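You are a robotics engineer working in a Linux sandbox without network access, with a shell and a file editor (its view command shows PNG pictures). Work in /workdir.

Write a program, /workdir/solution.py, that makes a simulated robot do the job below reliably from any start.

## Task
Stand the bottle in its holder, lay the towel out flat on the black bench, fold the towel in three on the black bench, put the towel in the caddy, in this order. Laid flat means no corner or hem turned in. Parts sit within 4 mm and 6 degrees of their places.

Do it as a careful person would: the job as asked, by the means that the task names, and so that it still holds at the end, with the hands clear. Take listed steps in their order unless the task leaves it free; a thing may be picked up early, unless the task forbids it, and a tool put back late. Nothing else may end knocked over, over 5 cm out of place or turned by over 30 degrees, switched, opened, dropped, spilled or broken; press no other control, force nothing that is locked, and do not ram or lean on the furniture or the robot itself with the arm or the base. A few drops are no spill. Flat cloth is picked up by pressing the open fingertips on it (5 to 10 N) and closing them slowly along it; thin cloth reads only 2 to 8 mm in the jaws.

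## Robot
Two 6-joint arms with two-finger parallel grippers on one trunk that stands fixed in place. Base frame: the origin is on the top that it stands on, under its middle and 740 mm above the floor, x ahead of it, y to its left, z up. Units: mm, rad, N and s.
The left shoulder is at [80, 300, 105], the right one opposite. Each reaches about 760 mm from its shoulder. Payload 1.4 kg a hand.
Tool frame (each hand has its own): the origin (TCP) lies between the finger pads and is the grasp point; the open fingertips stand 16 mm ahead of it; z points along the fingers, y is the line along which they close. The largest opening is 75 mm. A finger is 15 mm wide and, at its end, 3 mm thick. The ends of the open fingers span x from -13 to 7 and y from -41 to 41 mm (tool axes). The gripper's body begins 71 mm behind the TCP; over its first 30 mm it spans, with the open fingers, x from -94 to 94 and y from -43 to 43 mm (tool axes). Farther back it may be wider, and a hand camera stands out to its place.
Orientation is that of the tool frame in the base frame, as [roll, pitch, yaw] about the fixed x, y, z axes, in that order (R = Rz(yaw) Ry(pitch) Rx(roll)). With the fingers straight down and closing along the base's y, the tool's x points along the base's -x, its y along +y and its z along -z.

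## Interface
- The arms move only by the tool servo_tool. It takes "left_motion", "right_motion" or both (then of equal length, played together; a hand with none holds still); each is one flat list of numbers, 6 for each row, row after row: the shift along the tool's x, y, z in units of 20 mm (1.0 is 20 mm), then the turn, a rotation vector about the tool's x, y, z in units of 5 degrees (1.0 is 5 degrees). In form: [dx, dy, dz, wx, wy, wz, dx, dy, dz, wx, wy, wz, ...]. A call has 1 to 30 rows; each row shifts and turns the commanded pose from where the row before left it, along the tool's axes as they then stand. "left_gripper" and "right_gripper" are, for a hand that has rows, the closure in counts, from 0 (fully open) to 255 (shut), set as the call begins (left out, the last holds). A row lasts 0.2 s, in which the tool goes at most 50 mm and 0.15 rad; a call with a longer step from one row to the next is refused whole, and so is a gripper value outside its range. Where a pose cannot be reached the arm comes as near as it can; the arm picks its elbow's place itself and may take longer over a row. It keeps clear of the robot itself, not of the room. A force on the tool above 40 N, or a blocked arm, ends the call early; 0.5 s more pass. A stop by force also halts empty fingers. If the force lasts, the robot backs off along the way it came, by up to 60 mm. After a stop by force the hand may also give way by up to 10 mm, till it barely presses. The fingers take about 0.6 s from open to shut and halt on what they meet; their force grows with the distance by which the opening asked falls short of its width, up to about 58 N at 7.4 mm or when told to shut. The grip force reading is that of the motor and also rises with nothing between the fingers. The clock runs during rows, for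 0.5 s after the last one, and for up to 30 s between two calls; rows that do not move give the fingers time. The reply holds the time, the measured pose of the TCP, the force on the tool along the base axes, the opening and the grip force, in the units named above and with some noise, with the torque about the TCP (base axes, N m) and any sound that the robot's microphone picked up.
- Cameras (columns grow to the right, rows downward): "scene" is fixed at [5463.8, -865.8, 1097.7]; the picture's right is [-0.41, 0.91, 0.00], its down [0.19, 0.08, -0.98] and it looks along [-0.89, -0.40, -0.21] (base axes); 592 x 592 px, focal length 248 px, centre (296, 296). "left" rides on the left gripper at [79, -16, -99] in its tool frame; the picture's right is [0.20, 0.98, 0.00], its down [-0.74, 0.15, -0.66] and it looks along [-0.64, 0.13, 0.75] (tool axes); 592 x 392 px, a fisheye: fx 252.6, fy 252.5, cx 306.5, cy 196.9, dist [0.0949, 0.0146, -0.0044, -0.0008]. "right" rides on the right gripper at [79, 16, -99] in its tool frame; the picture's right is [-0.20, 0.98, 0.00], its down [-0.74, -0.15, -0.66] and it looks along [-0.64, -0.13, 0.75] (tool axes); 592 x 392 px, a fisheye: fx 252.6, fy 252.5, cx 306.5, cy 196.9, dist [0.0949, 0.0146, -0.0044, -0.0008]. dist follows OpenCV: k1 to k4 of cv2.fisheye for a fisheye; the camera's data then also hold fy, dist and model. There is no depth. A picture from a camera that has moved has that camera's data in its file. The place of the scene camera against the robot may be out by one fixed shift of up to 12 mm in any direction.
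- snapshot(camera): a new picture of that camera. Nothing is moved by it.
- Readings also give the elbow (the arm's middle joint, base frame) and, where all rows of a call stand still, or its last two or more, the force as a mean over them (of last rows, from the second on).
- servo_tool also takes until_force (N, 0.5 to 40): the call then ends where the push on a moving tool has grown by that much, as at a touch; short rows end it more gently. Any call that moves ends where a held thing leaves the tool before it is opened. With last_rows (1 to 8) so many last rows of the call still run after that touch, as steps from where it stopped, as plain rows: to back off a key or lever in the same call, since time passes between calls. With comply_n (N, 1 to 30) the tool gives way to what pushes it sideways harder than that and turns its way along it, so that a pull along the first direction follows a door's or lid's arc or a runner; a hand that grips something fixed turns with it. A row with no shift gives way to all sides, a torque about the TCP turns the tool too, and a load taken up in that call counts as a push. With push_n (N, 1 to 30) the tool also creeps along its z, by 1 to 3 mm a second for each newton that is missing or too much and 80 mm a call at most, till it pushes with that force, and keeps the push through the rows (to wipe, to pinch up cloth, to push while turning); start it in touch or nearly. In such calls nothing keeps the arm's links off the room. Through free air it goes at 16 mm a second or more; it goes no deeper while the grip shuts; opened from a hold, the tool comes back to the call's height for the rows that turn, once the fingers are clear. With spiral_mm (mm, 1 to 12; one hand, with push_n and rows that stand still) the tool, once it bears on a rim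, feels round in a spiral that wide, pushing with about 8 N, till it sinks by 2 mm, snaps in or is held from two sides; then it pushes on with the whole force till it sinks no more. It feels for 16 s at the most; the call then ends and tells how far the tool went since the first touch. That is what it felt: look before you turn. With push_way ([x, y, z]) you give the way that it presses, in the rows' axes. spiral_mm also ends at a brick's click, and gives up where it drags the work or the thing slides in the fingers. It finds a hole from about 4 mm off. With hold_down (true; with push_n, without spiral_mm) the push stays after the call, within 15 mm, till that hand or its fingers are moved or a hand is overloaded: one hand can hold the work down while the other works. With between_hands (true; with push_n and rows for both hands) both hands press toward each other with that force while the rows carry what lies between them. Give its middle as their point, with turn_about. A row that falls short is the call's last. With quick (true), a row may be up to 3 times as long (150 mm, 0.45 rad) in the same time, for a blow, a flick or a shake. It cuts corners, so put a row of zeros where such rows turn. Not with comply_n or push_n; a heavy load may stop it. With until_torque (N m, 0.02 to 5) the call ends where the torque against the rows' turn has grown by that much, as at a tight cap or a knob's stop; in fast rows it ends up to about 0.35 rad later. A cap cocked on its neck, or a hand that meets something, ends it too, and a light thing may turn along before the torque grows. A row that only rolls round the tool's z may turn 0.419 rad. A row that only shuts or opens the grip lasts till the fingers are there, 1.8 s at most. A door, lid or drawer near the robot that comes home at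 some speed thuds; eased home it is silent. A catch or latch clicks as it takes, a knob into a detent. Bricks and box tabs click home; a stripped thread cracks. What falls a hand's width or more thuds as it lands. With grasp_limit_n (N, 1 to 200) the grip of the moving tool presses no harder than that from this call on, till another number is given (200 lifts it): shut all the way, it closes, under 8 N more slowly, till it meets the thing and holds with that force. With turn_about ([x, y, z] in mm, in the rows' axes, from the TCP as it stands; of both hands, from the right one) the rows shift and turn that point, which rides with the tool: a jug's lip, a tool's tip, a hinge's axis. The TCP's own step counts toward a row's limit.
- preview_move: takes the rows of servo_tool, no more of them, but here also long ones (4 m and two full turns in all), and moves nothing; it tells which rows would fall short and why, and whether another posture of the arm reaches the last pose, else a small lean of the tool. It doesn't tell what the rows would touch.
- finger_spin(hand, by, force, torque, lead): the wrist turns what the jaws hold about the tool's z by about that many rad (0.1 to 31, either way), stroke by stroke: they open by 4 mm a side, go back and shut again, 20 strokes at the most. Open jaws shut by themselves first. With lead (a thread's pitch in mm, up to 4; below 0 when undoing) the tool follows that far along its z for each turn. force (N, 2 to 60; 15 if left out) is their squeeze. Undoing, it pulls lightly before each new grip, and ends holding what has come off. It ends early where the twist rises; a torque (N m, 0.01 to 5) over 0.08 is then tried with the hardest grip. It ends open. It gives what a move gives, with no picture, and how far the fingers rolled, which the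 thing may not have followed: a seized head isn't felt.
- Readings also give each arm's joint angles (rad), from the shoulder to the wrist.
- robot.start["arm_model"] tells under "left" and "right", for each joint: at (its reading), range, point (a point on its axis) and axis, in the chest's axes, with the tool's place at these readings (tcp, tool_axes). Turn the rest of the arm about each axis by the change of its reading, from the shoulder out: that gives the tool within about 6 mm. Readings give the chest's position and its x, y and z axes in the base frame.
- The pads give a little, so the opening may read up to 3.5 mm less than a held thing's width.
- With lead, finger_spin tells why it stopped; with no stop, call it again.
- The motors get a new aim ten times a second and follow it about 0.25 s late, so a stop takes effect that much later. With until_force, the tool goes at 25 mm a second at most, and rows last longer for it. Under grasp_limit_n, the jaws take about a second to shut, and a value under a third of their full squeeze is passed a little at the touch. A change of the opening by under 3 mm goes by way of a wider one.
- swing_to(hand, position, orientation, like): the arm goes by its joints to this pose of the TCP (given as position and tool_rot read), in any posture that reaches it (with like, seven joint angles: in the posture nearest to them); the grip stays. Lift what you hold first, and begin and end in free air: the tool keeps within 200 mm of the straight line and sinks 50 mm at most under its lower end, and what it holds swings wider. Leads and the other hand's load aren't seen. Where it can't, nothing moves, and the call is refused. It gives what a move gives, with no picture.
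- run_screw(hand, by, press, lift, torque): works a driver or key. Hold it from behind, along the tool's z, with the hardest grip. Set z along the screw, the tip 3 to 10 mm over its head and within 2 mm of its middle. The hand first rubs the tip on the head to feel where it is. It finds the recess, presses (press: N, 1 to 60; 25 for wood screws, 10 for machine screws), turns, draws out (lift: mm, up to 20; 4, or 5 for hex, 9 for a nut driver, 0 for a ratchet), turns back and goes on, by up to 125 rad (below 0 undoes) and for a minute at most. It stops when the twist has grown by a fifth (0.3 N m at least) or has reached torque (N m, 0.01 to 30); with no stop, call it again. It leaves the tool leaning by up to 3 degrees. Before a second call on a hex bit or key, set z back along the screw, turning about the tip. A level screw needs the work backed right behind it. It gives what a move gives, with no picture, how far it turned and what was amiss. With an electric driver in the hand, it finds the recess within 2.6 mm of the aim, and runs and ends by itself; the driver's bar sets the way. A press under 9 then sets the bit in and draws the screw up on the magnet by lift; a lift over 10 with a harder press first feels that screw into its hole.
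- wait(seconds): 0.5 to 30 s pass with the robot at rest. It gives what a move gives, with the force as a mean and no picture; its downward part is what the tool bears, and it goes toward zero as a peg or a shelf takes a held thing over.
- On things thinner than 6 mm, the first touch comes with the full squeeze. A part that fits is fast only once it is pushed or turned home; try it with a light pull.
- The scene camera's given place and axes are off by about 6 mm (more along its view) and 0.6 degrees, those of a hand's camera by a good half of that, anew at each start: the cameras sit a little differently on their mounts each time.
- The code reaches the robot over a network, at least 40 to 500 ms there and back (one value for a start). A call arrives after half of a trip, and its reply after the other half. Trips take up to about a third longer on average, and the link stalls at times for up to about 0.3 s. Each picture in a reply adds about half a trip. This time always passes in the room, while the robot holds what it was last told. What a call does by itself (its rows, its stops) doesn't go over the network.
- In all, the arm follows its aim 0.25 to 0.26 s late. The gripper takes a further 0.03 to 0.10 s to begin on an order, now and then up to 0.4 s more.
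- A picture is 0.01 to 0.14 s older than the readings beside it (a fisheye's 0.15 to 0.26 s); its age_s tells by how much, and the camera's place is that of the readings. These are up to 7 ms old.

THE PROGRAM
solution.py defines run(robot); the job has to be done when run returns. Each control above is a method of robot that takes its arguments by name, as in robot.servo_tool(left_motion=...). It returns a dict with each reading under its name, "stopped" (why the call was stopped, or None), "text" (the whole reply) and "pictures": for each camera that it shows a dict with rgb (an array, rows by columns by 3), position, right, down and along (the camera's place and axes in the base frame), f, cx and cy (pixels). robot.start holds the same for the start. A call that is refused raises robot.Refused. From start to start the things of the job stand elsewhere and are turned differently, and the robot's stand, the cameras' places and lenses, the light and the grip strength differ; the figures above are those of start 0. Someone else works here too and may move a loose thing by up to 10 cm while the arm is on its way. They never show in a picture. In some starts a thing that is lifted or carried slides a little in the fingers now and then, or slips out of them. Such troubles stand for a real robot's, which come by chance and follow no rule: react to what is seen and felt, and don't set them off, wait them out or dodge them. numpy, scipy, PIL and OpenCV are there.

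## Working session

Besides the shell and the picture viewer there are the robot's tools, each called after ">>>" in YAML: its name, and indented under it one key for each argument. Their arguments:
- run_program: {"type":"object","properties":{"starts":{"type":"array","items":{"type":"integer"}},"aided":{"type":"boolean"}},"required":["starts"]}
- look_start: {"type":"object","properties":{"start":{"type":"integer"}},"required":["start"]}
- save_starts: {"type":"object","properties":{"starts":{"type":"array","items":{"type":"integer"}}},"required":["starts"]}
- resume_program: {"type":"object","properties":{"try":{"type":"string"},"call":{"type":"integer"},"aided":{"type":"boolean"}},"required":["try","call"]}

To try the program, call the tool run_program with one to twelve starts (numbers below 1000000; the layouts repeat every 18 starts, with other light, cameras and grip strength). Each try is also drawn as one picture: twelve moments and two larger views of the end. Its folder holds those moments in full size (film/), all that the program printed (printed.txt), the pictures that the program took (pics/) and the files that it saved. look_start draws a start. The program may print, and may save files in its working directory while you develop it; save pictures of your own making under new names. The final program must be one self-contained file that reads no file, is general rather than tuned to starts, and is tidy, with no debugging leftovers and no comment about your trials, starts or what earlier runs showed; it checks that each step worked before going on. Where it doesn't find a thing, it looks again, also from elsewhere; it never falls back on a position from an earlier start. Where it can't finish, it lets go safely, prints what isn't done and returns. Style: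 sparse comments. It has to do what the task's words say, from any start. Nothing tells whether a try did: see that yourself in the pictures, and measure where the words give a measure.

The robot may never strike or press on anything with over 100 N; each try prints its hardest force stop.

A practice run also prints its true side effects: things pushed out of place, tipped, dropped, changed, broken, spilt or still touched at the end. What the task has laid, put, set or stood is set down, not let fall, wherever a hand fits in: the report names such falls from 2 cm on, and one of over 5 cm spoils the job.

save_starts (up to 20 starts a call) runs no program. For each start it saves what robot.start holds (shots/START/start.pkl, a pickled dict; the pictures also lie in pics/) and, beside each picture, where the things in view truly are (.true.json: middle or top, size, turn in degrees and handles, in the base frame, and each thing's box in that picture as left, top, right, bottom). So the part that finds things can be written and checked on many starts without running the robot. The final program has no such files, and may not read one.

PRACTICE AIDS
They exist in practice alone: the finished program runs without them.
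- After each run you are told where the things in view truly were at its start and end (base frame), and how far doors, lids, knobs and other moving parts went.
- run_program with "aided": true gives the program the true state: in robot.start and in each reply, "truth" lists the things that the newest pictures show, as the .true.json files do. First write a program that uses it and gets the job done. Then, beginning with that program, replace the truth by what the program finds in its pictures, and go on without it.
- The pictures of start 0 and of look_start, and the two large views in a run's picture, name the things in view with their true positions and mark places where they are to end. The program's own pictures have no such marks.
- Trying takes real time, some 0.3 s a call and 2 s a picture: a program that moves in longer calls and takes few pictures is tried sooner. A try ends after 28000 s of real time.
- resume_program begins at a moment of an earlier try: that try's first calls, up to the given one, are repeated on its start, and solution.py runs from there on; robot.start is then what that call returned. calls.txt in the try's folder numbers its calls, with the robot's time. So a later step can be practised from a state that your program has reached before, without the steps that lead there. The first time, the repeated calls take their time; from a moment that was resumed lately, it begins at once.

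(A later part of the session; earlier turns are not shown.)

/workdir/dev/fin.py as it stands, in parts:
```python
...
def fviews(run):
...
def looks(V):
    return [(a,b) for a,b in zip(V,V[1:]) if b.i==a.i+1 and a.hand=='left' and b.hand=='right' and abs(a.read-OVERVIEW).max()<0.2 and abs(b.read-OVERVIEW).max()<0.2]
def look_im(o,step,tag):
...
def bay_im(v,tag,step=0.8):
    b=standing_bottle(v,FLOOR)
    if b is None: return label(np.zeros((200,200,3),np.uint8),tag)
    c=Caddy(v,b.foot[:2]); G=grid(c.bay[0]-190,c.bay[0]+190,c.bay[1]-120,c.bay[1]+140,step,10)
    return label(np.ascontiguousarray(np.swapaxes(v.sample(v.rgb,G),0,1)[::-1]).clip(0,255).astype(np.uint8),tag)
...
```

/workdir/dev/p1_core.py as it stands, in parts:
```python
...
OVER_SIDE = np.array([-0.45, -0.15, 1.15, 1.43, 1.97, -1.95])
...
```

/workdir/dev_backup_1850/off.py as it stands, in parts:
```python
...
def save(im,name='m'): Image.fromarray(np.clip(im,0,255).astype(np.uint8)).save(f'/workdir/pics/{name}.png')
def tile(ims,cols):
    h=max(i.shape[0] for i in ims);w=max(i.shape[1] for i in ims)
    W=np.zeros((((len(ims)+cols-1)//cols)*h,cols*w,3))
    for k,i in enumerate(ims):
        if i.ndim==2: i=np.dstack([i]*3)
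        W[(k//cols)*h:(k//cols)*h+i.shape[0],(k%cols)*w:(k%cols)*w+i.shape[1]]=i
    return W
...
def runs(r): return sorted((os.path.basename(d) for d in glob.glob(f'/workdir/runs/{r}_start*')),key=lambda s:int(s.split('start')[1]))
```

>>> run_program:
  starts: [125,126,127,128,129,130,131,132,133,134,135,136]

```text
start 125: the program ran to its end; ended at 3534 s after 1505 calls; force stops 1, the hardest at 40 N; side effects: none; picture: runs/083_start125/film.png
truly, at the start (base frame, mm): towel middle [336.0, 73.0, 14.0], its own corners [[371.0, 32.0, 4.0], [415.0, 89.0, 1.0], [233.0, 126.0, 1.0], [231.0, -27.0, 1.0]], 36% lying open; black bench top [125.0, 300.0, 0.0], turned 90.0 degrees; caddy top [265.0, 600.0, 4.0], turned 90.0 degrees; caddy middle [265.0, 630.0, 21.0], turned 90.0 degrees
truly, at the end (base frame, mm): lens cleaner bottle middle [310.0, 709.0, 57.0], turned 32.0 degrees; towel middle [271.0, 613.0, 9.0], its own corners [[120.0, 565.0, 18.0], [138.0, 633.0, 18.0], [416.0, 673.0, 12.0], [411.0, 587.0, 7.0]], 35% lying open; black bench top [125.0, 300.0, 0.0], turned 90.0 degrees; caddy top [271.0, 600.0, 4.0], turned 90.0 degrees; caddy middle [270.0, 630.0, 21.0], turned 90.0 degrees
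stowing: the towel has to be folded anew
could not put the towel in the caddy: the towel does not lie folded in the caddy
laying the towel out: the towel is not in the fingers
laying the towel out: a move was stopped (stopped in row 4 (left hand): the force on the tool passed its limit at 40 N (the readings are from after the stop) (hand on the other arm); the commanded pose is now the measured one)
laying the towel out: an edge of the towel is out of reach
stowing: the towel has come unfolded
could not put the towel in the caddy: the towel does not lie folded in the caddy
laying the towel out: a move was stopped (out of reach)
stowing: the towel has to be folded anew
could not put the towel in the caddy: the towel does not lie folded in the caddy
laying the towel out: an edge of the towel is out of reach
laying the towel out: an edge of the towel is out of reach
could not lay the towel out flat: the towel does not lie flat
laying the towel out: a move was stopped (out of reach)
could not fold the towel in three: the towel is not neatly folded
laying the towel out: a move was stopped (out of reach)
all done

start 126: the program ran to its end; ended at 475 s after 229 calls; force stops 0; side effects: none; picture: runs/083_start126/film.png
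truly, at the start (base frame, mm): towel middle [386.0, -12.0, 12.0], its own corners [[404.0, -58.0, 2.0], [459.0, -6.0, 1.0], [274.0, 15.0, 1.0], [295.0, -132.0, 1.0]], 36% lying open; black bench top [175.0, 300.0, 0.0], turned 90.0 degrees; caddy top [315.0, 600.0, 4.0], turned 90.0 degrees; caddy middle [315.0, 630.0, 21.0], turned 90.0 degrees
truly, at the end (base frame, mm): lens cleaner bottle middle [354.0, 708.0, 57.0], turned -64.0 degrees; towel middle [298.0, 592.0, 9.0], its own corners [[158.0, 639.0, 10.0], [150.0, 552.0, 19.0], [440.0, 524.0, 20.0], [439.0, 617.0, 8.0]], 38% lying open; black bench top [175.0, 300.0, 0.0], turned 90.0 degrees; caddy top [315.0, 599.0, 4.0], turned 90.0 degrees; caddy middle [315.0, 630.0, 21.0], turned 90.0 degrees
all done

start 127: the program ran to its end; ended at 459 s after 213 calls; force stops 0; side effects: none; picture: runs/083_start127/film.png
truly, at the start (base frame, mm): towel middle [292.0, -38.0, 18.0], its own corners [[319.0, -73.0, 4.0], [369.0, -13.0, 1.0], [189.0, 4.0, 1.0], [198.0, -153.0, 1.0]], 30% lying open; black bench top [125.0, 200.0, 0.0], turned 90.0 degrees; caddy top [265.0, 500.0, 4.0], turned 90.0 degrees; caddy middle [265.0, 530.0, 21.0], turned 90.0 degrees
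truly, at the end (base frame, mm): lens cleaner bottle middle [304.0, 608.0, 57.0], turned -175.0 degrees; towel middle [266.0, 514.0, 8.0], its own corners [[420.0, 551.0, 6.0], [129.0, 544.0, 7.0], [114.0, 454.0, 13.0], [400.0, 459.0, 16.0]], 38% lying open; black bench top [125.0, 200.0, 0.0], turned 90.0 degrees; caddy top [265.0, 500.0, 4.0], turned 90.0 degrees; caddy middle [265.0, 530.0, 21.0], turned 90.0 degrees
all done

start 128: the program ran to its end; ended at 416 s after 202 calls; force stops 0; side effects: none; picture: runs/083_start128/film.png
truly, at the start (base frame, mm): lens cleaner bottle middle [423.0, 70.0, 53.0], turned 75.0 degrees; towel middle [119.0, -116.0, 14.0], its own corners [[84.0, -51.0, 1.0], [49.0, -119.0, 1.0], [236.0, -140.0, 1.0], [206.0, -3.0, 1.0]], 35% lying open; black bench top [275.0, -300.0, 0.0], turned -90.0 degrees; caddy top [135.0, -600.0, 4.0], turned -90.0 degrees; caddy middle [135.0, -630.0, 21.0], turned -90.0 degrees
truly, at the end (base frame, mm): lens cleaner bottle middle [94.0, -708.0, 57.0], turned -58.0 degrees; towel middle [130.0, -597.0, 9.0], its own corners [[273.0, -596.0, 11.0], [-5.0, -581.0, 50.0], [-11.0, -640.0, 18.0], [281.0, -626.0, 7.0]], 31% lying open
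all done

start 129: the program ran to its end; ended at 424 s after 209 calls; force stops 0; side effects: none; picture: runs/083_start129/film.png
truly, at the start (base frame, mm): towel middle [292.0, -21.0, 15.0], its own corners [[326.0, -70.0, 3.0], [370.0, -13.0, 1.0], [182.0, 22.0, 1.0], [166.0, -104.0, 1.0]], 35% lying open; black bench top [75.0, 250.0, 0.0], turned 90.0 degrees; caddy top [215.0, 550.0, 4.0], turned 90.0 degrees; caddy middle [215.0, 580.0, 21.0], turned 90.0 degrees
truly, at the end (base frame, mm): lens cleaner bottle middle [254.0, 658.0, 57.0], turned 56.0 degrees; towel middle [216.0, 553.0, 8.0], its own corners [[372.0, 585.0, 5.0], [89.0, 591.0, 11.0], [74.0, 529.0, 26.0], [357.0, 525.0, 11.0]], 38% lying open; black bench top [75.0, 250.0, 0.0], turned 90.0 degrees; caddy top [215.0, 550.0, 4.0], turned 90.0 degrees; caddy middle [215.0, 580.0, 21.0], turned 90.0 degrees
laying the towel out: a move was stopped (out of reach)
all done

start 130: the program ran to its end; ended at 427 s after 191 calls; force stops 0; side effects: none; picture: runs/083_start130/film.png
truly, at the start (base frame, mm): towel middle [311.0, 50.0, 12.0], its own corners [[397.0, -31.0, 1.0], [381.0, 57.0, 1.0], [199.0, 90.0, 1.0], [199.0, -56.0, 1.0]], 40% lying open; black bench top [175.0, 250.0, 0.0], turned 90.0 degrees; caddy top [315.0, 550.0, 4.0], turned 90.0 degrees; caddy middle [315.0, 580.0, 21.0], turned 90.0 degrees
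truly, at the end (base frame, mm): lens cleaner bottle middle [356.0, 658.0, 57.0], turned 80.0 degrees; towel middle [307.0, 551.0, 10.0], its own corners [[462.0, 576.0, 11.0], [170.0, 589.0, 8.0], [161.0, 520.0, 41.0], [436.0, 589.0, 23.0]], 33% lying open; black bench top [175.0, 250.0, 0.0], turned 90.0 degrees; caddy top [315.0, 550.0, 4.0], turned 90.0 degrees; caddy middle [315.0, 580.0, 21.0], turned 90.0 degrees
all done

start 131: the program ran to its end; ended at 1295 s after 607 calls; force stops 0; side effects: none; picture: runs/083_start131/film.png
truly, at the start (base frame, mm): lens cleaner bottle middle [422.0, 44.0, 53.0], turned -133.0 degrees; towel middle [147.0, -73.0, 16.0], its own corners [[115.0, -23.0, 3.0], [58.0, -72.0, 1.0], [248.0, -126.0, 1.0], [253.0, 22.0, 2.0]], 34% lying open; black bench top [275.0, -300.0, 0.0], turned -90.0 degrees; caddy top [135.0, -600.0, 4.0], turned -90.0 degrees; caddy middle [135.0, -630.0, 21.0], turned -90.0 degrees
truly, at the end (base frame, mm): lens cleaner bottle middle [100.0, -709.0, 57.0], turned 101.0 degrees; towel middle [134.0, -602.0, 10.0], its own corners [[279.0, -534.0, 5.0], [-3.0, -574.0, 17.0], [-15.0, -632.0, 16.0], [279.0, -636.0, 10.0]], 37% lying open; black bench top [275.0, -300.0, 0.0], turned -90.0 degrees; caddy top [142.0, -601.0, 4.0], turned -90.0 degrees
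standing the bottle: a move was stopped (stopped in row 5 (right hand): the held thing left the tool; the commanded pose is now the measured one)
stowing: the towel has come unfolded
could not put the towel in the caddy: the towel does not lie folded in the caddy
laying the towel out: a move was stopped (out of reach)
all done

start 132: the program ran to its end; ended at 662 s after 320 calls; force stops 0; side effects: none; picture: runs/083_start132/film.png
truly, at the start (base frame, mm): lens cleaner bottle middle [55.0, -95.0, 53.0], turned -58.0 degrees; towel middle [366.0, -135.0, 15.0], its own corners [[430.0, -158.0, 12.0], [433.0, -81.0, 1.0], [221.0, -106.0, 1.0], [310.0, -275.0, 2.0]], 33% lying open; black bench top [175.0, 150.0, 0.0], turned 90.0 degrees; caddy top [315.0, 450.0, 4.0], turned 90.0 degrees; caddy middle [315.0, 480.0, 21.0], turned 90.0 degrees
truly, at the end (base frame, mm): lens cleaner bottle middle [354.0, 557.0, 57.0], turned -15.0 degrees; towel middle [307.0, 446.0, 10.0], its own corners [[436.0, 376.0, 30.0], [166.0, 413.0, 32.0], [173.0, 480.0, 20.0], [464.0, 461.0, 16.0]], 36% lying open; black bench top [175.0, 150.0, 0.0], turned 90.0 degrees; caddy top [315.0, 449.0, 4.0], turned 90.0 degrees; caddy middle [315.0, 480.0, 21.0], turned 90.0 degrees
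laying the towel out: a place is out of reach
all done

start 133: the program ran to its end; ended at 529 s after 282 calls; force stops 0; side effects: none; picture: runs/083_start133/film.png
truly, at the start (base frame, mm): lens cleaner bottle middle [58.0, -85.0, 53.0], turned 130.0 degrees; towel middle [239.0, -34.0, 13.0], its own corners [[261.0, -75.0, 6.0], [328.0, -27.0, 1.0], [154.0, 84.0, 3.0], [114.0, -118.0, 1.0]], 34% lying open; black bench top [75.0, 250.0, 0.0], turned 90.0 degrees; caddy top [215.0, 550.0, 4.0], turned 90.0 degrees; caddy middle [215.0, 580.0, 21.0], turned 90.0 degrees
truly, at the end (base frame, mm): lens cleaner bottle middle [254.0, 658.0, 57.0], turned 165.0 degrees; towel middle [213.0, 560.0, 8.0], its own corners [[364.0, 596.0, 8.0], [80.0, 587.0, 6.0], [59.0, 525.0, 16.0], [345.0, 508.0, 11.0]], 35% lying open; black bench top [75.0, 250.0, 0.0], turned 90.0 degrees; caddy top [215.0, 550.0, 4.0], turned 90.0 degrees; caddy middle [215.0, 580.0, 21.0], turned 90.0 degrees
laying the towel out: an edge of the towel is out of reach
laying the towel out: an edge of the towel is out of reach
all done

start 134: the program ran to its end; ended at 478 s after 222 calls; force stops 0; side effects: none; picture: runs/083_start134/film.png
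truly, at the start (base frame, mm): towel middle [210.0, 61.0, 14.0], its own corners [[244.0, 12.0, 9.0], [291.0, 69.0, 1.0], [102.0, 110.0, 1.0], [118.0, -50.0, 1.0]], 35% lying open; black bench top [125.0, 300.0, 0.0], turned 90.0 degrees; caddy top [265.0, 600.0, 4.0], turned 90.0 degrees; caddy middle [265.0, 630.0, 21.0], turned 90.0 degrees
truly, at the end (base frame, mm): lens cleaner bottle middle [304.0, 707.0, 57.0], turned 121.0 degrees; towel middle [264.0, 603.0, 9.0], its own corners [[418.0, 646.0, 6.0], [127.0, 635.0, 7.0], [112.0, 559.0, 24.0], [395.0, 556.0, 14.0]], 36% lying open; black bench top [125.0, 300.0, 0.0], turned 90.0 degrees; caddy top [265.0, 599.0, 4.0], turned 90.0 degrees; caddy middle [265.0, 630.0, 21.0], turned 90.0 degrees
all done

start 135: the program ran to its end; ended at 385 s after 193 calls; force stops 0; side effects: none; picture: runs/083_start135/film.png
truly, at the start (base frame, mm): towel middle [326.0, -79.0, 15.0], its own corners [[346.0, -102.0, 1.0], [410.0, -74.0, 1.0], [229.0, -32.0, 1.0], [194.0, -166.0, 1.0]], 36% lying open; black bench top [125.0, 200.0, 0.0], turned 90.0 degrees; caddy top [265.0, 500.0, 4.0], turned 90.0 degrees; caddy middle [265.0, 530.0, 21.0], turned 90.0 degrees
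truly, at the end (base frame, mm): lens cleaner bottle middle [304.0, 608.0, 57.0], turned -83.0 degrees; towel middle [258.0, 508.0, 9.0], its own corners [[404.0, 561.0, 7.0], [124.0, 531.0, 6.0], [117.0, 449.0, 23.0], [398.0, 474.0, 18.0]], 33% lying open; black bench top [125.0, 200.0, 0.0], turned 90.0 degrees; caddy top [265.0, 500.0, 4.0], turned 90.0 degrees; caddy middle [265.0, 530.0, 21.0], turned 90.0 degrees
all done

start 136: the program ran to its end; ended at 907 s after 440 calls; force stops 1, the hardest at 40 N; side effects: none; picture: runs/083_start136/film.png
truly, at the start (base frame, mm): towel middle [262.0, 47.0, 19.0], its own corners [[283.0, 6.0, 5.0], [338.0, 62.0, 1.0], [159.0, 78.0, 1.0], [157.0, -60.0, 1.0]], 33% lying open; black bench top [125.0, 300.0, 0.0], turned 90.0 degrees; caddy top [265.0, 600.0, 4.0], turned 90.0 degrees; caddy middle [265.0, 630.0, 21.0], turned 90.0 degrees
truly, at the end (base frame, mm): lens cleaner bottle middle [304.0, 708.0, 57.0], turned -129.0 degrees; towel middle [263.0, 606.0, 9.0], its own corners [[414.0, 651.0, 10.0], [122.0, 628.0, 12.0], [112.0, 565.0, 27.0], [393.0, 554.0, 15.0]], 36% lying open; black bench top [125.0, 300.0, 0.0], turned 90.0 degrees; caddy top [265.0, 600.0, 4.0], turned 90.0 degrees
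stowing: the towel has come unfolded
could not put the towel in the caddy: the towel does not lie folded in the caddy
laying the towel out: the towel is not in the fingers
laying the towel out: the towel is not in the fingers
laying the towel out: a move was stopped (out of reach)
all done
```

>>> save_starts:
  starts: [125,126,127,128,129,130,131,132,133,134,135,136]

```text
shots/125: start.pkl, pics/000_scene.true.json, pics/000_right.true.json, pics/000_left.true.json
shots/126: start.pkl, pics/000_scene.true.json, pics/000_right.true.json, pics/000_left.true.json
shots/127: start.pkl, pics/000_scene.true.json, pics/000_right.true.json, pics/000_left.true.json
shots/128: start.pkl, pics/000_scene.true.json, pics/000_right.true.json, pics/000_left.true.json
shots/129: start.pkl, pics/000_scene.true.json, pics/000_right.true.json, pics/000_left.true.json
shots/130: start.pkl, pics/000_scene.true.json, pics/000_right.true.json, pics/000_left.true.json
shots/131: start.pkl, pics/000_scene.true.json, pics/000_right.true.json, pics/000_left.true.json
shots/132: start.pkl, pics/000_scene.true.json, pics/000_right.true.json, pics/000_left.true.json
shots/133: start.pkl, pics/000_scene.true.json, pics/000_right.true.json, pics/000_left.true.json
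shots/134: start.pkl, pics/000_scene.true.json, pics/000_right.true.json, pics/000_left.true.json
shots/135: start.pkl, pics/000_scene.true.json, pics/000_right.true.json, pics/000_left.true.json
shots/136: start.pkl, pics/000_scene.true.json, pics/000_right.true.json, pics/000_left.true.json
```

```bash
cd /workdir/dev; cp ../solution.py ../solution_083.py; cat fin.py; ls -la --time-style=full-iso ../runs/083_start*/printed.txt
```

```text
# views of a final-build run, rebuilt from its pics/
from off import *
import re
def fviews(run):
    d=rdir(run); n=run.split('start')[1]
    start=pickle.load(open(f'/workdir/shots/{n}/start.pkl','rb'))
    arms={h:Arm(start,h) for h in HANDS}; ideal={h:Arm(start,h) for h in HANDS}; V=[]
    cache=f'/workdir/dev/cache_{run}.pkl'; C=pickle.load(open(cache,'rb')) if os.path.exists(cache) else None
    reads=[]
    for k,f in enumerate([f for f in sorted(glob.glob(d+'/pics/*.json'),key=lambda f:(int(os.path.basename(f).split('_')[0]),f)) if not os.path.basename(f).startswith('000') and 'true' not in f]):
        i,h=os.path.basename(f)[:-5].split('_'); p=json.load(open(f)); p['rgb']=np.array(Image.open(f[:-4]+'png').convert('RGB'))
        a=ideal[h]; R=squared(np.array([p[q] for q in ('right','down','along')]).T)@a.mount[1].T; tip=np.array(p['position'])-R@a.mount[0]
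        if C: q=C['reads'][k]
        else:
            q=None
            for seed in [None,OVERVIEW,OVER_SIDE]+TOUR:
                q=a.solve((tip,R),seed,-0.2)
                if q is not None: break
            if q is None: q=PARKED
        reads.append(q)
        high=tip[2]>200
        v=View(p,h,arms[h],q,75 if k<12 else 0 if high else 40); v.i=int(i)-1; v.tip=tip; V.append(v)
    if C:
        for h in HANDS: arms[h].errors,arms[h].tint=C[h]
    else:
        class R_: pass
        r=R_(); r.arms=arms; r.calibration=Calibration(V[:12]); balance(r)
        pickle.dump({'reads':reads,**{h:(arms[h].errors,arms[h].tint) for h in HANDS}},open(cache,'wb'))
    for v in V: v.place()
    return V
def looks(V):
    return [(a,b) for a,b in zip(V,V[1:]) if b.i==a.i+1 and a.hand=='left' and b.hand=='right' and abs(a.read-OVERVIEW).max()<0.2 and abs(b.read-OVERVIEW).max()<0.2]
def look_im(o,step,tag):
    T=Towel(o); im,px=fused(o,60,500,-220,220,step)
    if T.found and T.area>0.75:
        S=Sheet(T); cv2.polylines(im,[np.array([px(c) for c in S.corners])],True,(0,200,0),1); done=[]
        for d,e,w in S.faults():
            if all(norm(e-q)>70 for q in done): done.append(e); cv2.putText(im,f'{d:.0f}',px(e+unit(S.centre-e)*35+[0,8]),0,0.45,(255,255,0))
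    elif T.found and T.area>0.28:
        S=Sheet(T,T.area*TOWEL); tag+=f' {T.area*TOWEL:.0f} m{S.misfit:.0f}'
    return label(im,tag)
def bay_im(v,tag,step=0.8):
    b=standing_bottle(v,FLOOR)
    if b is None: return label(np.zeros((200,200,3),np.uint8),tag)
    c=Caddy(v,b.foot[:2]); G=grid(c.bay[0]-190,c.bay[0]+190,c.bay[1]-120,c.bay[1]+140,step,10)
    return label(np.ascontiguousarray(np.swapaxes(v.sample(v.rgb,G),0,1)[::-1]).clip(0,255).astype(np.uint8),tag)
if __name__=='__main__':
    mode,cols=sys.argv[1],int(sys.argv[2]); ims=[]
    for arg in sys.argv[3:]:
        arg,_,rng=arg.partition(':')
        for run in runs(arg) if 'start' not in arg else [arg]:
            V=fviews(run); n=run.split('start')[1]
            if mode=='bay':
                v=[v for v in V if abs(v.read-OVER_SIDE)[1:].max()<0.1][-1]; ims.append(bay_im(v,f'{n} #{v.i}'))
            elif mode=='raw':
                lo,hi=map(int,rng.split(':')); ims+=[label(v.raw.copy(),f'{n} #{v.i} {v.hand}') for v in V if lo<=v.i<=hi]
            else:
                L=looks(V); ims+=[look_im(o,float(mode),f'{n} #{o[1].i}') for o in eval(f'L[{rng or ":"}]')]
    save(tile(ims,cols))
-rw-r--r-- 1 agent agent 1125 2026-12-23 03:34:12.733945191 +0000 ../runs/083_start125/printed.txt
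-rw-r--r-- 1 agent agent    9 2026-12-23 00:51:18.282056812 +0000 ../runs/083_start126/printed.txt
-rw-r--r-- 1 agent agent    9 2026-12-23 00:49:41.819839621 +0000 ../runs/083_start127/printed.txt
-rw-r--r-- 1 agent agent    9 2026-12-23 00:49:57.373584985 +0000 ../runs/083_start128/printed.txt
-rw-r--r-- 1 agent agent   65 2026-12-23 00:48:45.713582366 +0000 ../runs/083_start129/printed.txt
-rw-r--r-- 1 agent agent    9 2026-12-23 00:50:04.254637314 +0000 ../runs/083_start130/printed.txt
-rw-r--r-- 1 agent agent  329 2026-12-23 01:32:21.829677983 +0000 ../runs/083_start131/printed.txt
-rw-r--r-- 1 agent agent   55 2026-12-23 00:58:33.849603862 +0000 ../runs/083_start132/printed.txt
-rw-r--r-- 1 agent agent  127 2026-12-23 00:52:58.253591596 +0000 ../runs/083_start133/printed.txt
-rw-r--r-- 1 agent agent    9 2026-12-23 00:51:06.015173603 +0000 ../runs/083_start134/printed.txt
-rw-r--r-- 1 agent agent    9 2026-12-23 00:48:15.853581275 +0000 ../runs/083_start135/printed.txt
-rw-r--r-- 1 agent agent  291 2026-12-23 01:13:11.430979342 +0000 ../runs/083_start136/printed.txt
```

```bash
cd /workdir/dev; time python3 fin.py bay 4 083
```

```text
real	2m26.578s
user	2m6.866s
sys	0m2.450s
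```

View /workdir/pics/m.png

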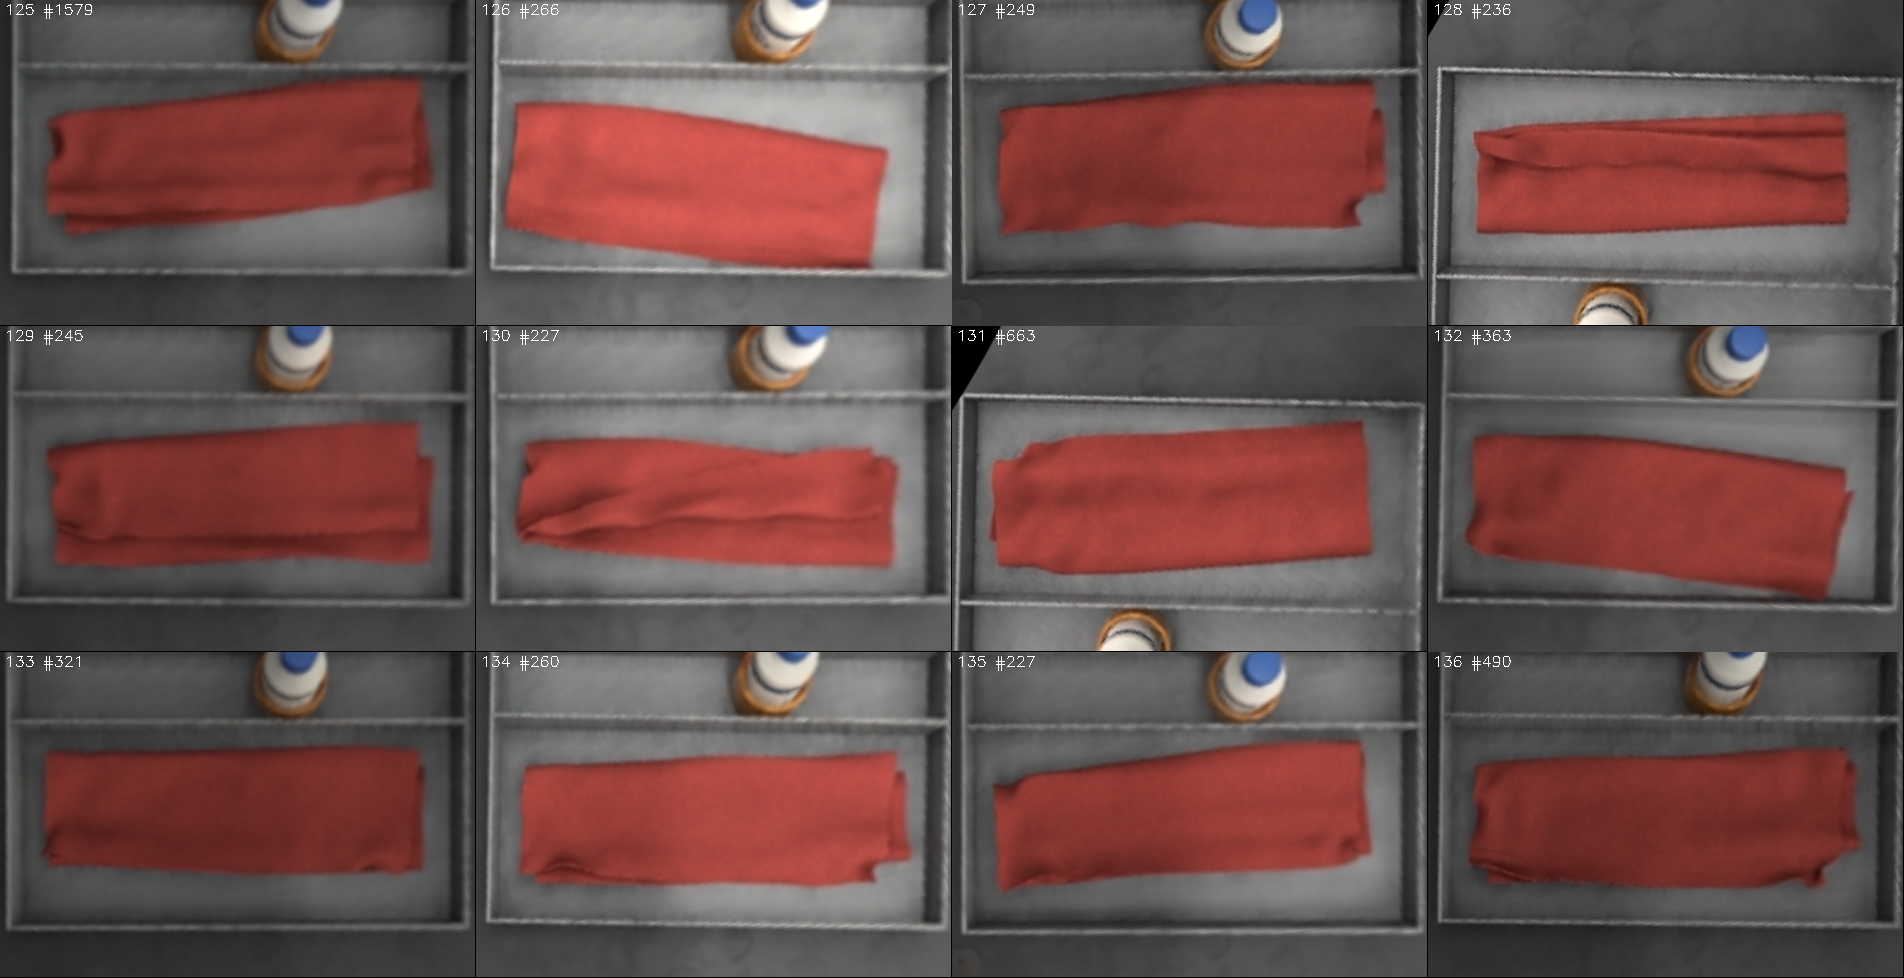

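```bash
cd /workdir/dev; python3 fin.py raw 4 083_start128:214:236 083_start130:205:227
```

```text
(no output)
```

View /workdir/pics/m.png

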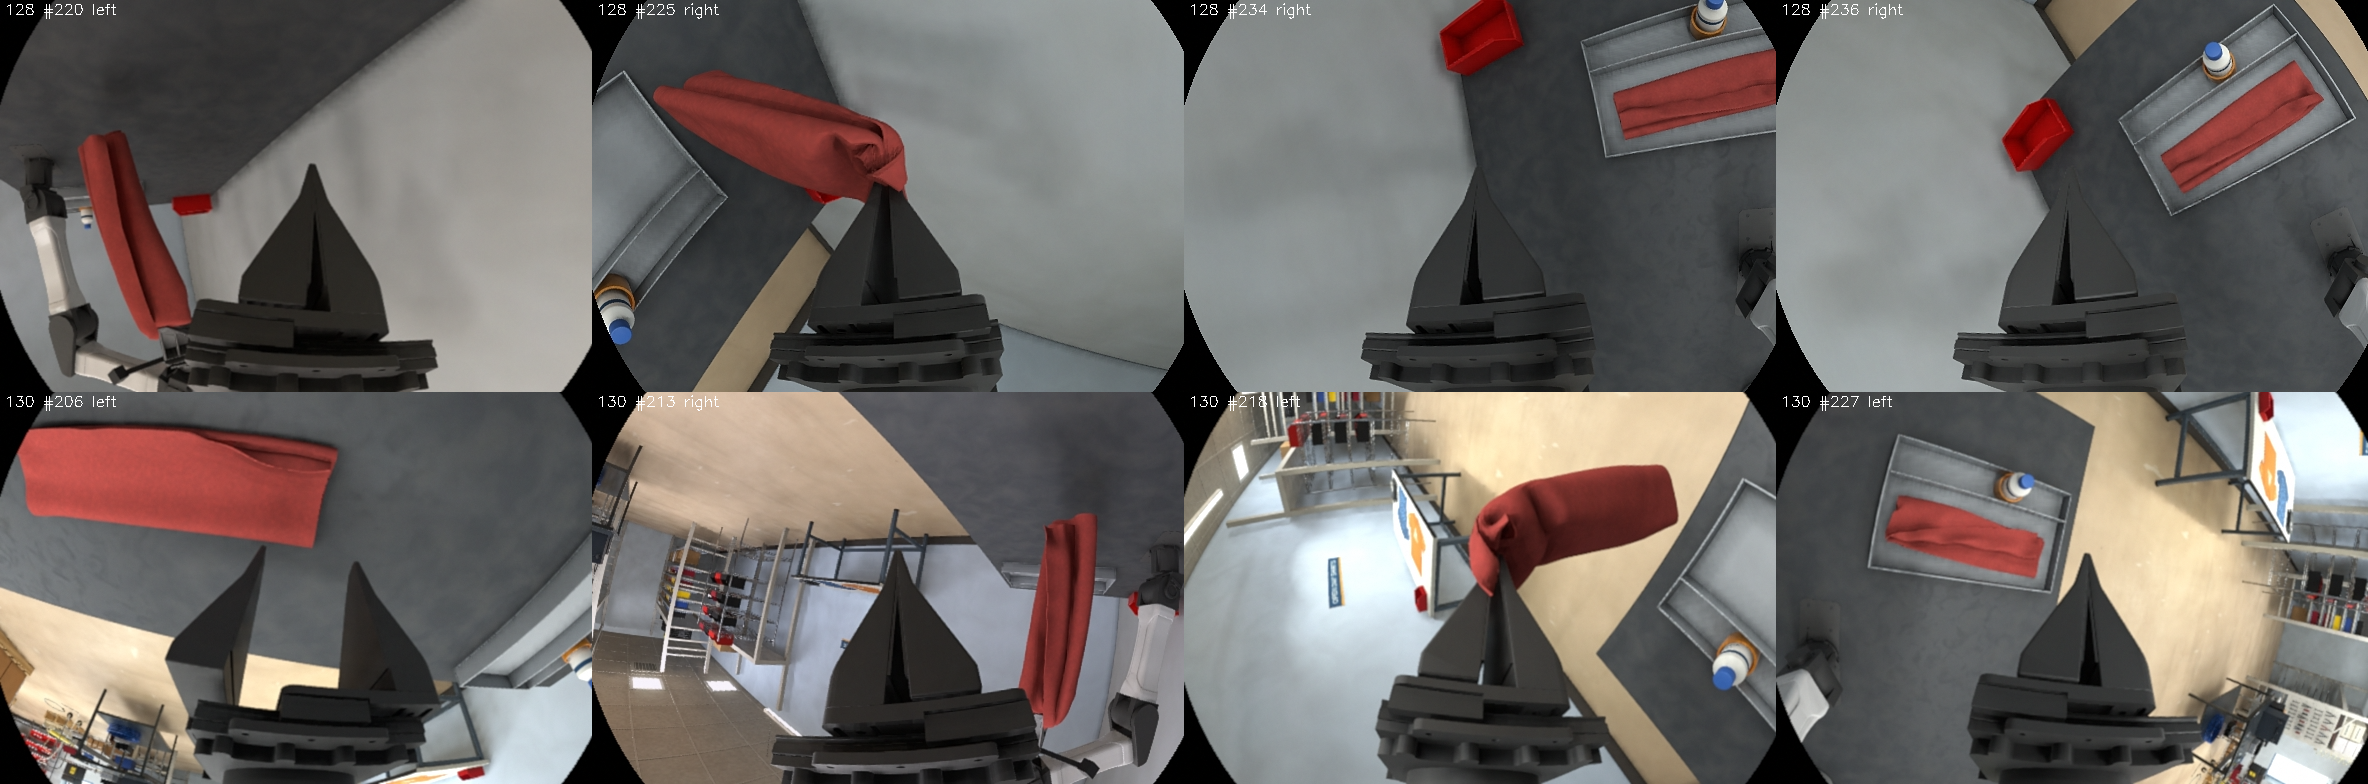

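```bash
cd /workdir/dev; cat > q.py <<'E'
from fin import *
ims=[]
for run in runs('083'):
    V=fviews(run); n=run.split('start')[1]; L=looks(V)
    ims+=[look_im(o,1.5,f'{n} #{o[1].i}') for o in L[-3:]]
save(tile(ims,6))
E
time python3 q.py
```

```text
real	0m35.461s
user	0m31.316s
sys	0m1.154s
```

View /workdir/pics/m.png

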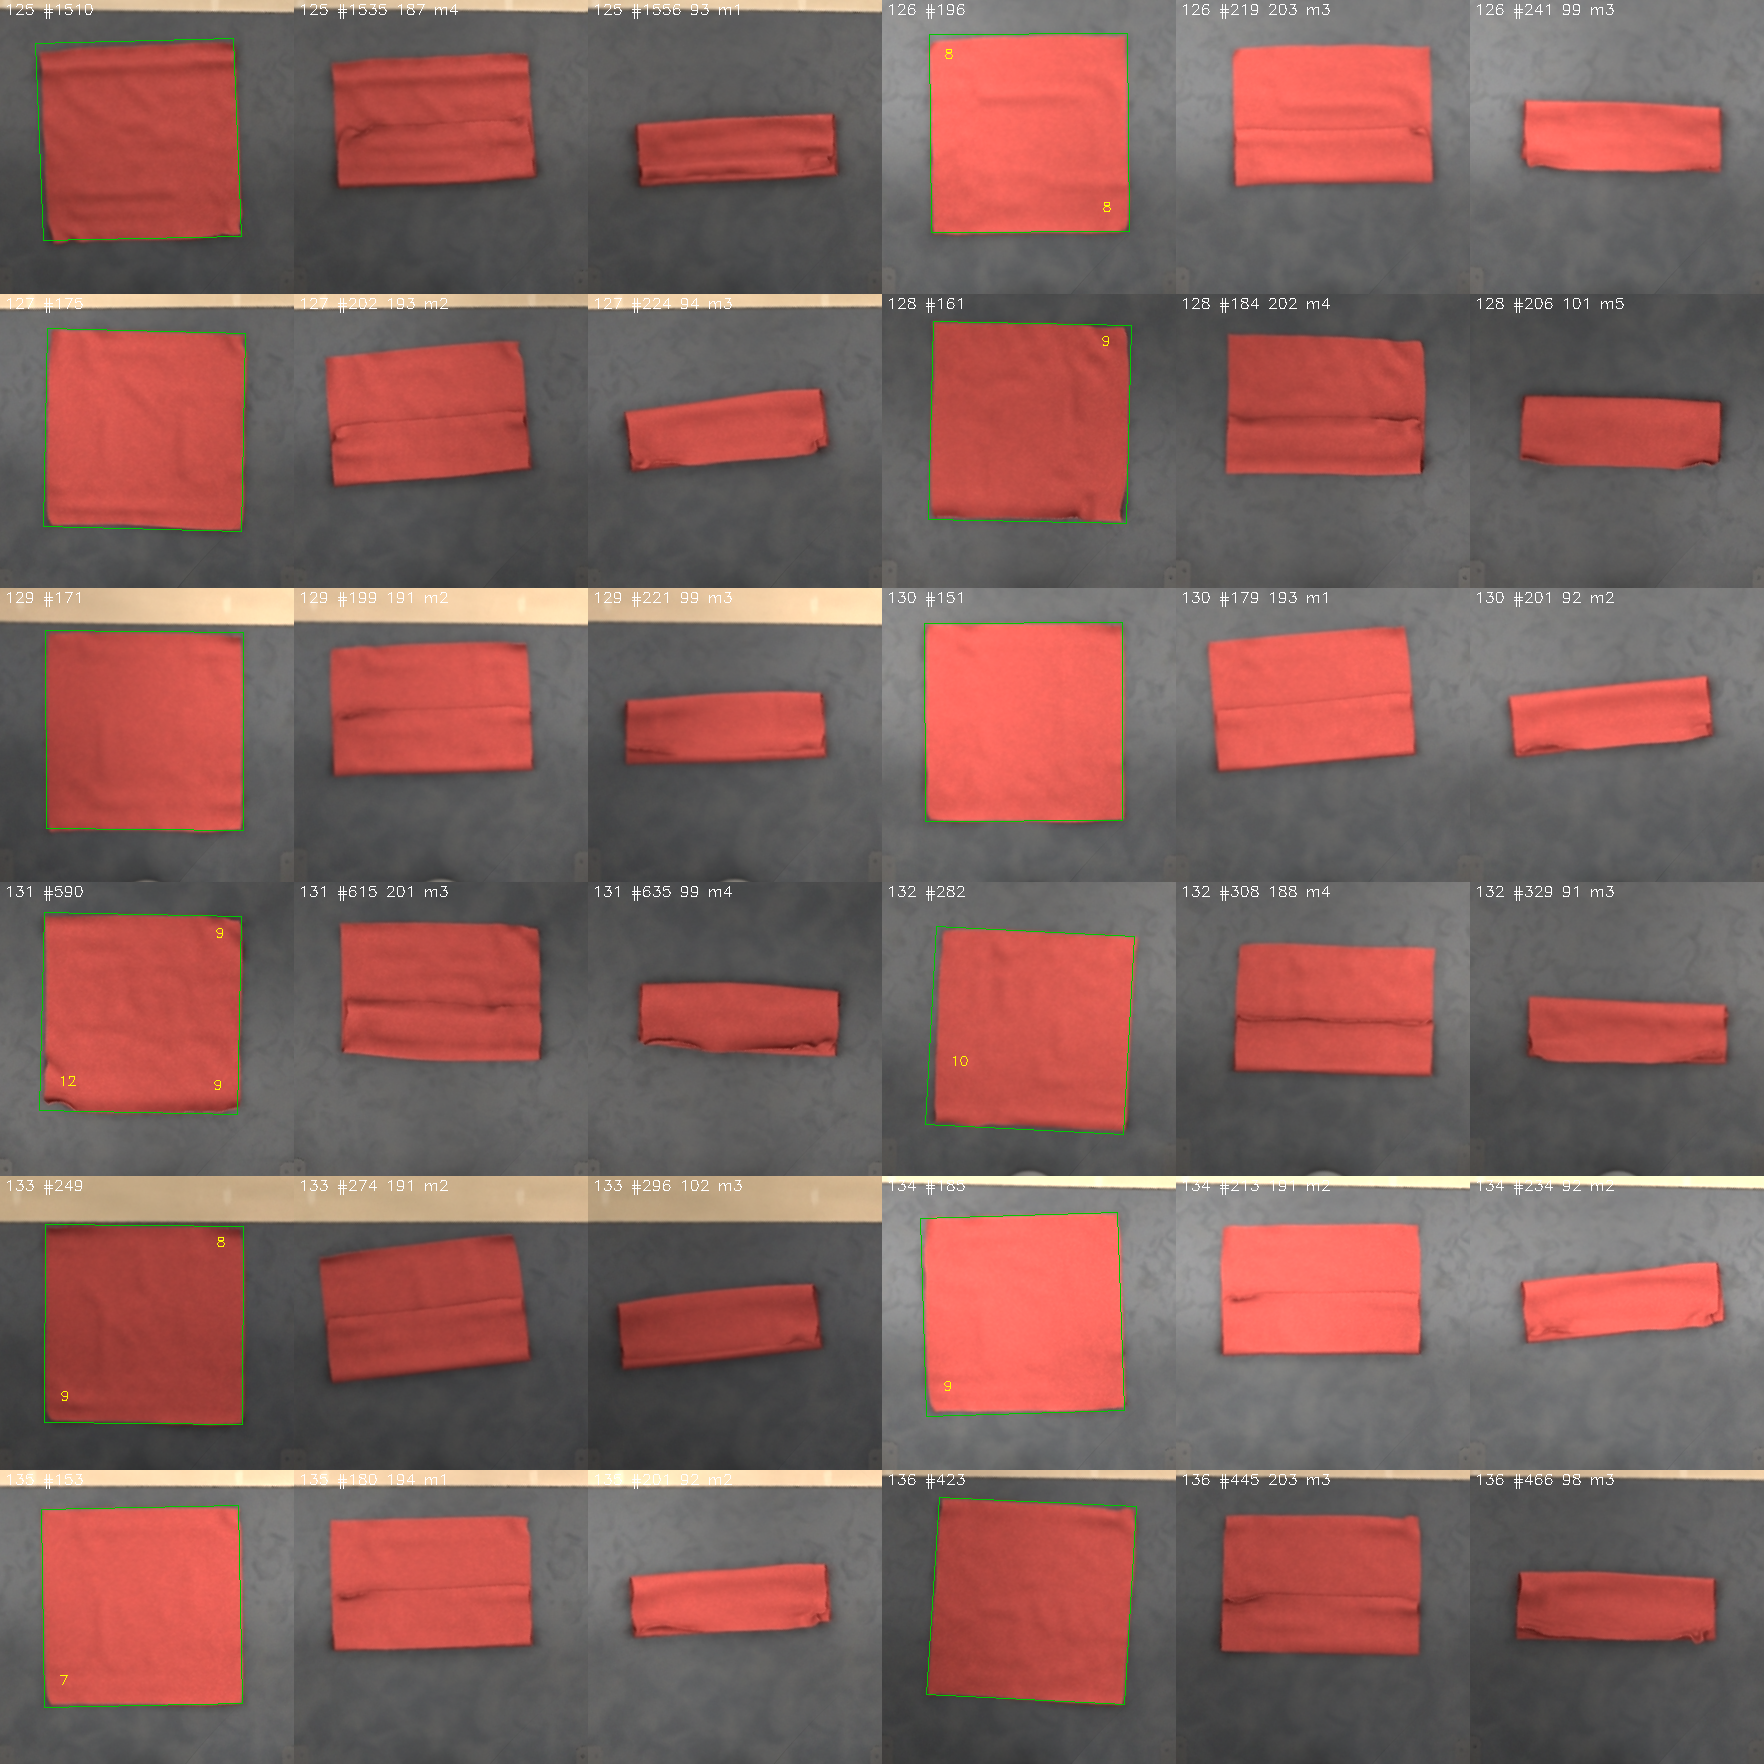

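```bash
cd /workdir/runs; cmp ../solution.py ../solution_083.py && echo same; for s in 125 136 131; do echo == $s; grep -niE "stopp|force|left the tool" 083_start$s/calls.txt | cut -c1-260 | head -8; done; head -5 083_start136/calls.txt | cut -c1-200
```

```text
same
== 125
== 136
== 131
1 0.8 s swing_to
2 1.6 s swing_to
3 3.4 s servo_tool
4 8.2 s servo_tool
5 8.4 s snapshot
```

>>> run_program:
  starts: [137,138,139,140]

```text
start 137: the program ran to its end; ended at 490 s after 223 calls; force stops 0; side effects: none; picture: runs/085_start137/film.png
truly, at the start (base frame, mm): towel middle [300.0, 84.0, 14.0], its own corners [[340.0, 62.0, 1.0], [380.0, 117.0, 1.0], [195.0, 112.0, 1.0], [205.0, -46.0, 1.0]], 36% lying open; black bench top [125.0, 300.0, 0.0], turned 90.0 degrees; caddy top [265.0, 600.0, 4.0], turned 90.0 degrees; caddy middle [265.0, 630.0, 21.0], turned 90.0 degrees
truly, at the end (base frame, mm): lens cleaner bottle middle [304.0, 707.0, 57.0], turned -71.0 degrees; towel middle [257.0, 604.0, 8.0], its own corners [[410.0, 646.0, 12.0], [120.0, 644.0, 7.0], [102.0, 567.0, 23.0], [395.0, 551.0, 5.0]], 35% lying open; black bench top [125.0, 300.0, 0.0], turned 90.0 degrees; caddy top [265.0, 599.0, 4.0], turned 90.0 degrees
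all done

start 138: the program ran to its end; ended at 379 s after 192 calls; force stops 0; side effects: none; picture: runs/085_start138/film.png
truly, at the start (base frame, mm): towel middle [307.0, 32.0, 16.0], its own corners [[383.0, -1.0, 1.0], [369.0, 74.0, 1.0], [154.0, 51.0, 2.0], [284.0, -107.0, 1.0]], 35% lying open; black bench top [125.0, 300.0, 0.0], turned 90.0 degrees; caddy top [265.0, 600.0, 4.0], turned 90.0 degrees; caddy middle [265.0, 630.0, 21.0], turned 90.0 degrees
truly, at the end (base frame, mm): lens cleaner bottle middle [304.0, 709.0, 57.0], turned 123.0 degrees; towel middle [257.0, 617.0, 9.0], its own corners [[391.0, 547.0, 15.0], [107.0, 575.0, 21.0], [115.0, 656.0, 9.0], [405.0, 643.0, 24.0]], 38% lying open; black bench top [125.0, 300.0, 0.0], turned 90.0 degrees; caddy top [265.0, 599.0, 4.0], turned 90.0 degrees
all done

start 139: the program ran to its end; ended at 859 s after 392 calls; force stops 0; side effects: none; picture: runs/085_start139/film.png
truly, at the start (base frame, mm): towel middle [373.0, 45.0, 13.0], its own corners [[397.0, -24.0, 1.0], [461.0, 27.0, 1.0], [272.0, 104.0, 1.0], [260.0, -50.0, 1.0]], 38% lying open; black bench top [175.0, 300.0, 0.0], turned 90.0 degrees; caddy top [315.0, 600.0, 4.0], turned 90.0 degrees; caddy middle [315.0, 630.0, 21.0], turned 90.0 degrees
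truly, at the end (base frame, mm): lens cleaner bottle middle [355.0, 708.0, 57.0], turned -114.0 degrees; towel middle [314.0, 604.0, 10.0], its own corners [[465.0, 652.0, 13.0], [175.0, 607.0, 7.0], [168.0, 614.0, 12.0], [442.0, 584.0, 22.0]], 32% lying open; black bench top [175.0, 300.0, 0.0], turned 90.0 degrees; caddy top [315.0, 600.0, 4.0], turned 90.0 degrees; caddy middle [315.0, 630.0, 21.0], turned 90.0 degrees
stowing: the towel has come unfolded
could not put the towel in the caddy: the towel does not lie folded in the caddy
all done

start 140: the program ran to its end; ended at 406 s after 203 calls; force stops 0; side effects: none; picture: runs/085_start140/film.png
truly, at the start (base frame, mm): towel middle [289.0, 92.0, 12.0], its own corners [[315.0, 66.0, 1.0], [377.0, 107.0, 1.0], [184.0, 121.0, 1.0], [214.0, -36.0, 1.0]], 41% lying open; black bench top [125.0, 300.0, 0.0], turned 90.0 degrees; caddy top [265.0, 600.0, 4.0], turned 90.0 degrees; caddy middle [265.0, 630.0, 21.0], turned 90.0 degrees
truly, at the end (base frame, mm): lens cleaner bottle middle [305.0, 708.0, 57.0], turned 107.0 degrees; towel middle [260.0, 607.0, 8.0], its own corners [[405.0, 658.0, 7.0], [115.0, 629.0, 10.0], [120.0, 575.0, 30.0], [404.0, 580.0, 15.0]], 35% lying open; black bench top [125.0, 300.0, 0.0], turned 90.0 degrees; caddy top [265.0, 600.0, 4.0], turned 90.0 degrees; caddy middle [265.0, 630.0, 21.0], turned 90.0 degrees
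all done
```

>>> save_starts:
  starts: [137,138,139,140]

```text
shots/137: start.pkl, pics/000_scene.true.json, pics/000_right.true.json, pics/000_left.true.json
shots/138: start.pkl, pics/000_scene.true.json, pics/000_right.true.json, pics/000_left.true.json
shots/139: start.pkl, pics/000_scene.true.json, pics/000_right.true.json, pics/000_left.true.json
shots/140: start.pkl, pics/000_scene.true.json, pics/000_right.true.json, pics/000_left.true.json
```

```bash
cd /workdir/dev; cat > q.py <<'E'
from fin import *
ims=[]
for run in runs('085'):
    V=fviews(run); n=run.split('start')[1]; L=looks(V)
    ims+=[look_im(o,1.2,f'{n} #{o[1].i}') for o in L[-3:]]
    v=[v for v in V if abs(v.read-OVER_SIDE)[1:].max()<0.1][-1]; ims.append(bay_im(v,f'{n} #{v.i}'))
save(tile(ims,4))
E
time python3 q.py
```

```text
real	0m49.714s
user	0m42.656s
sys	0m1.352s
```

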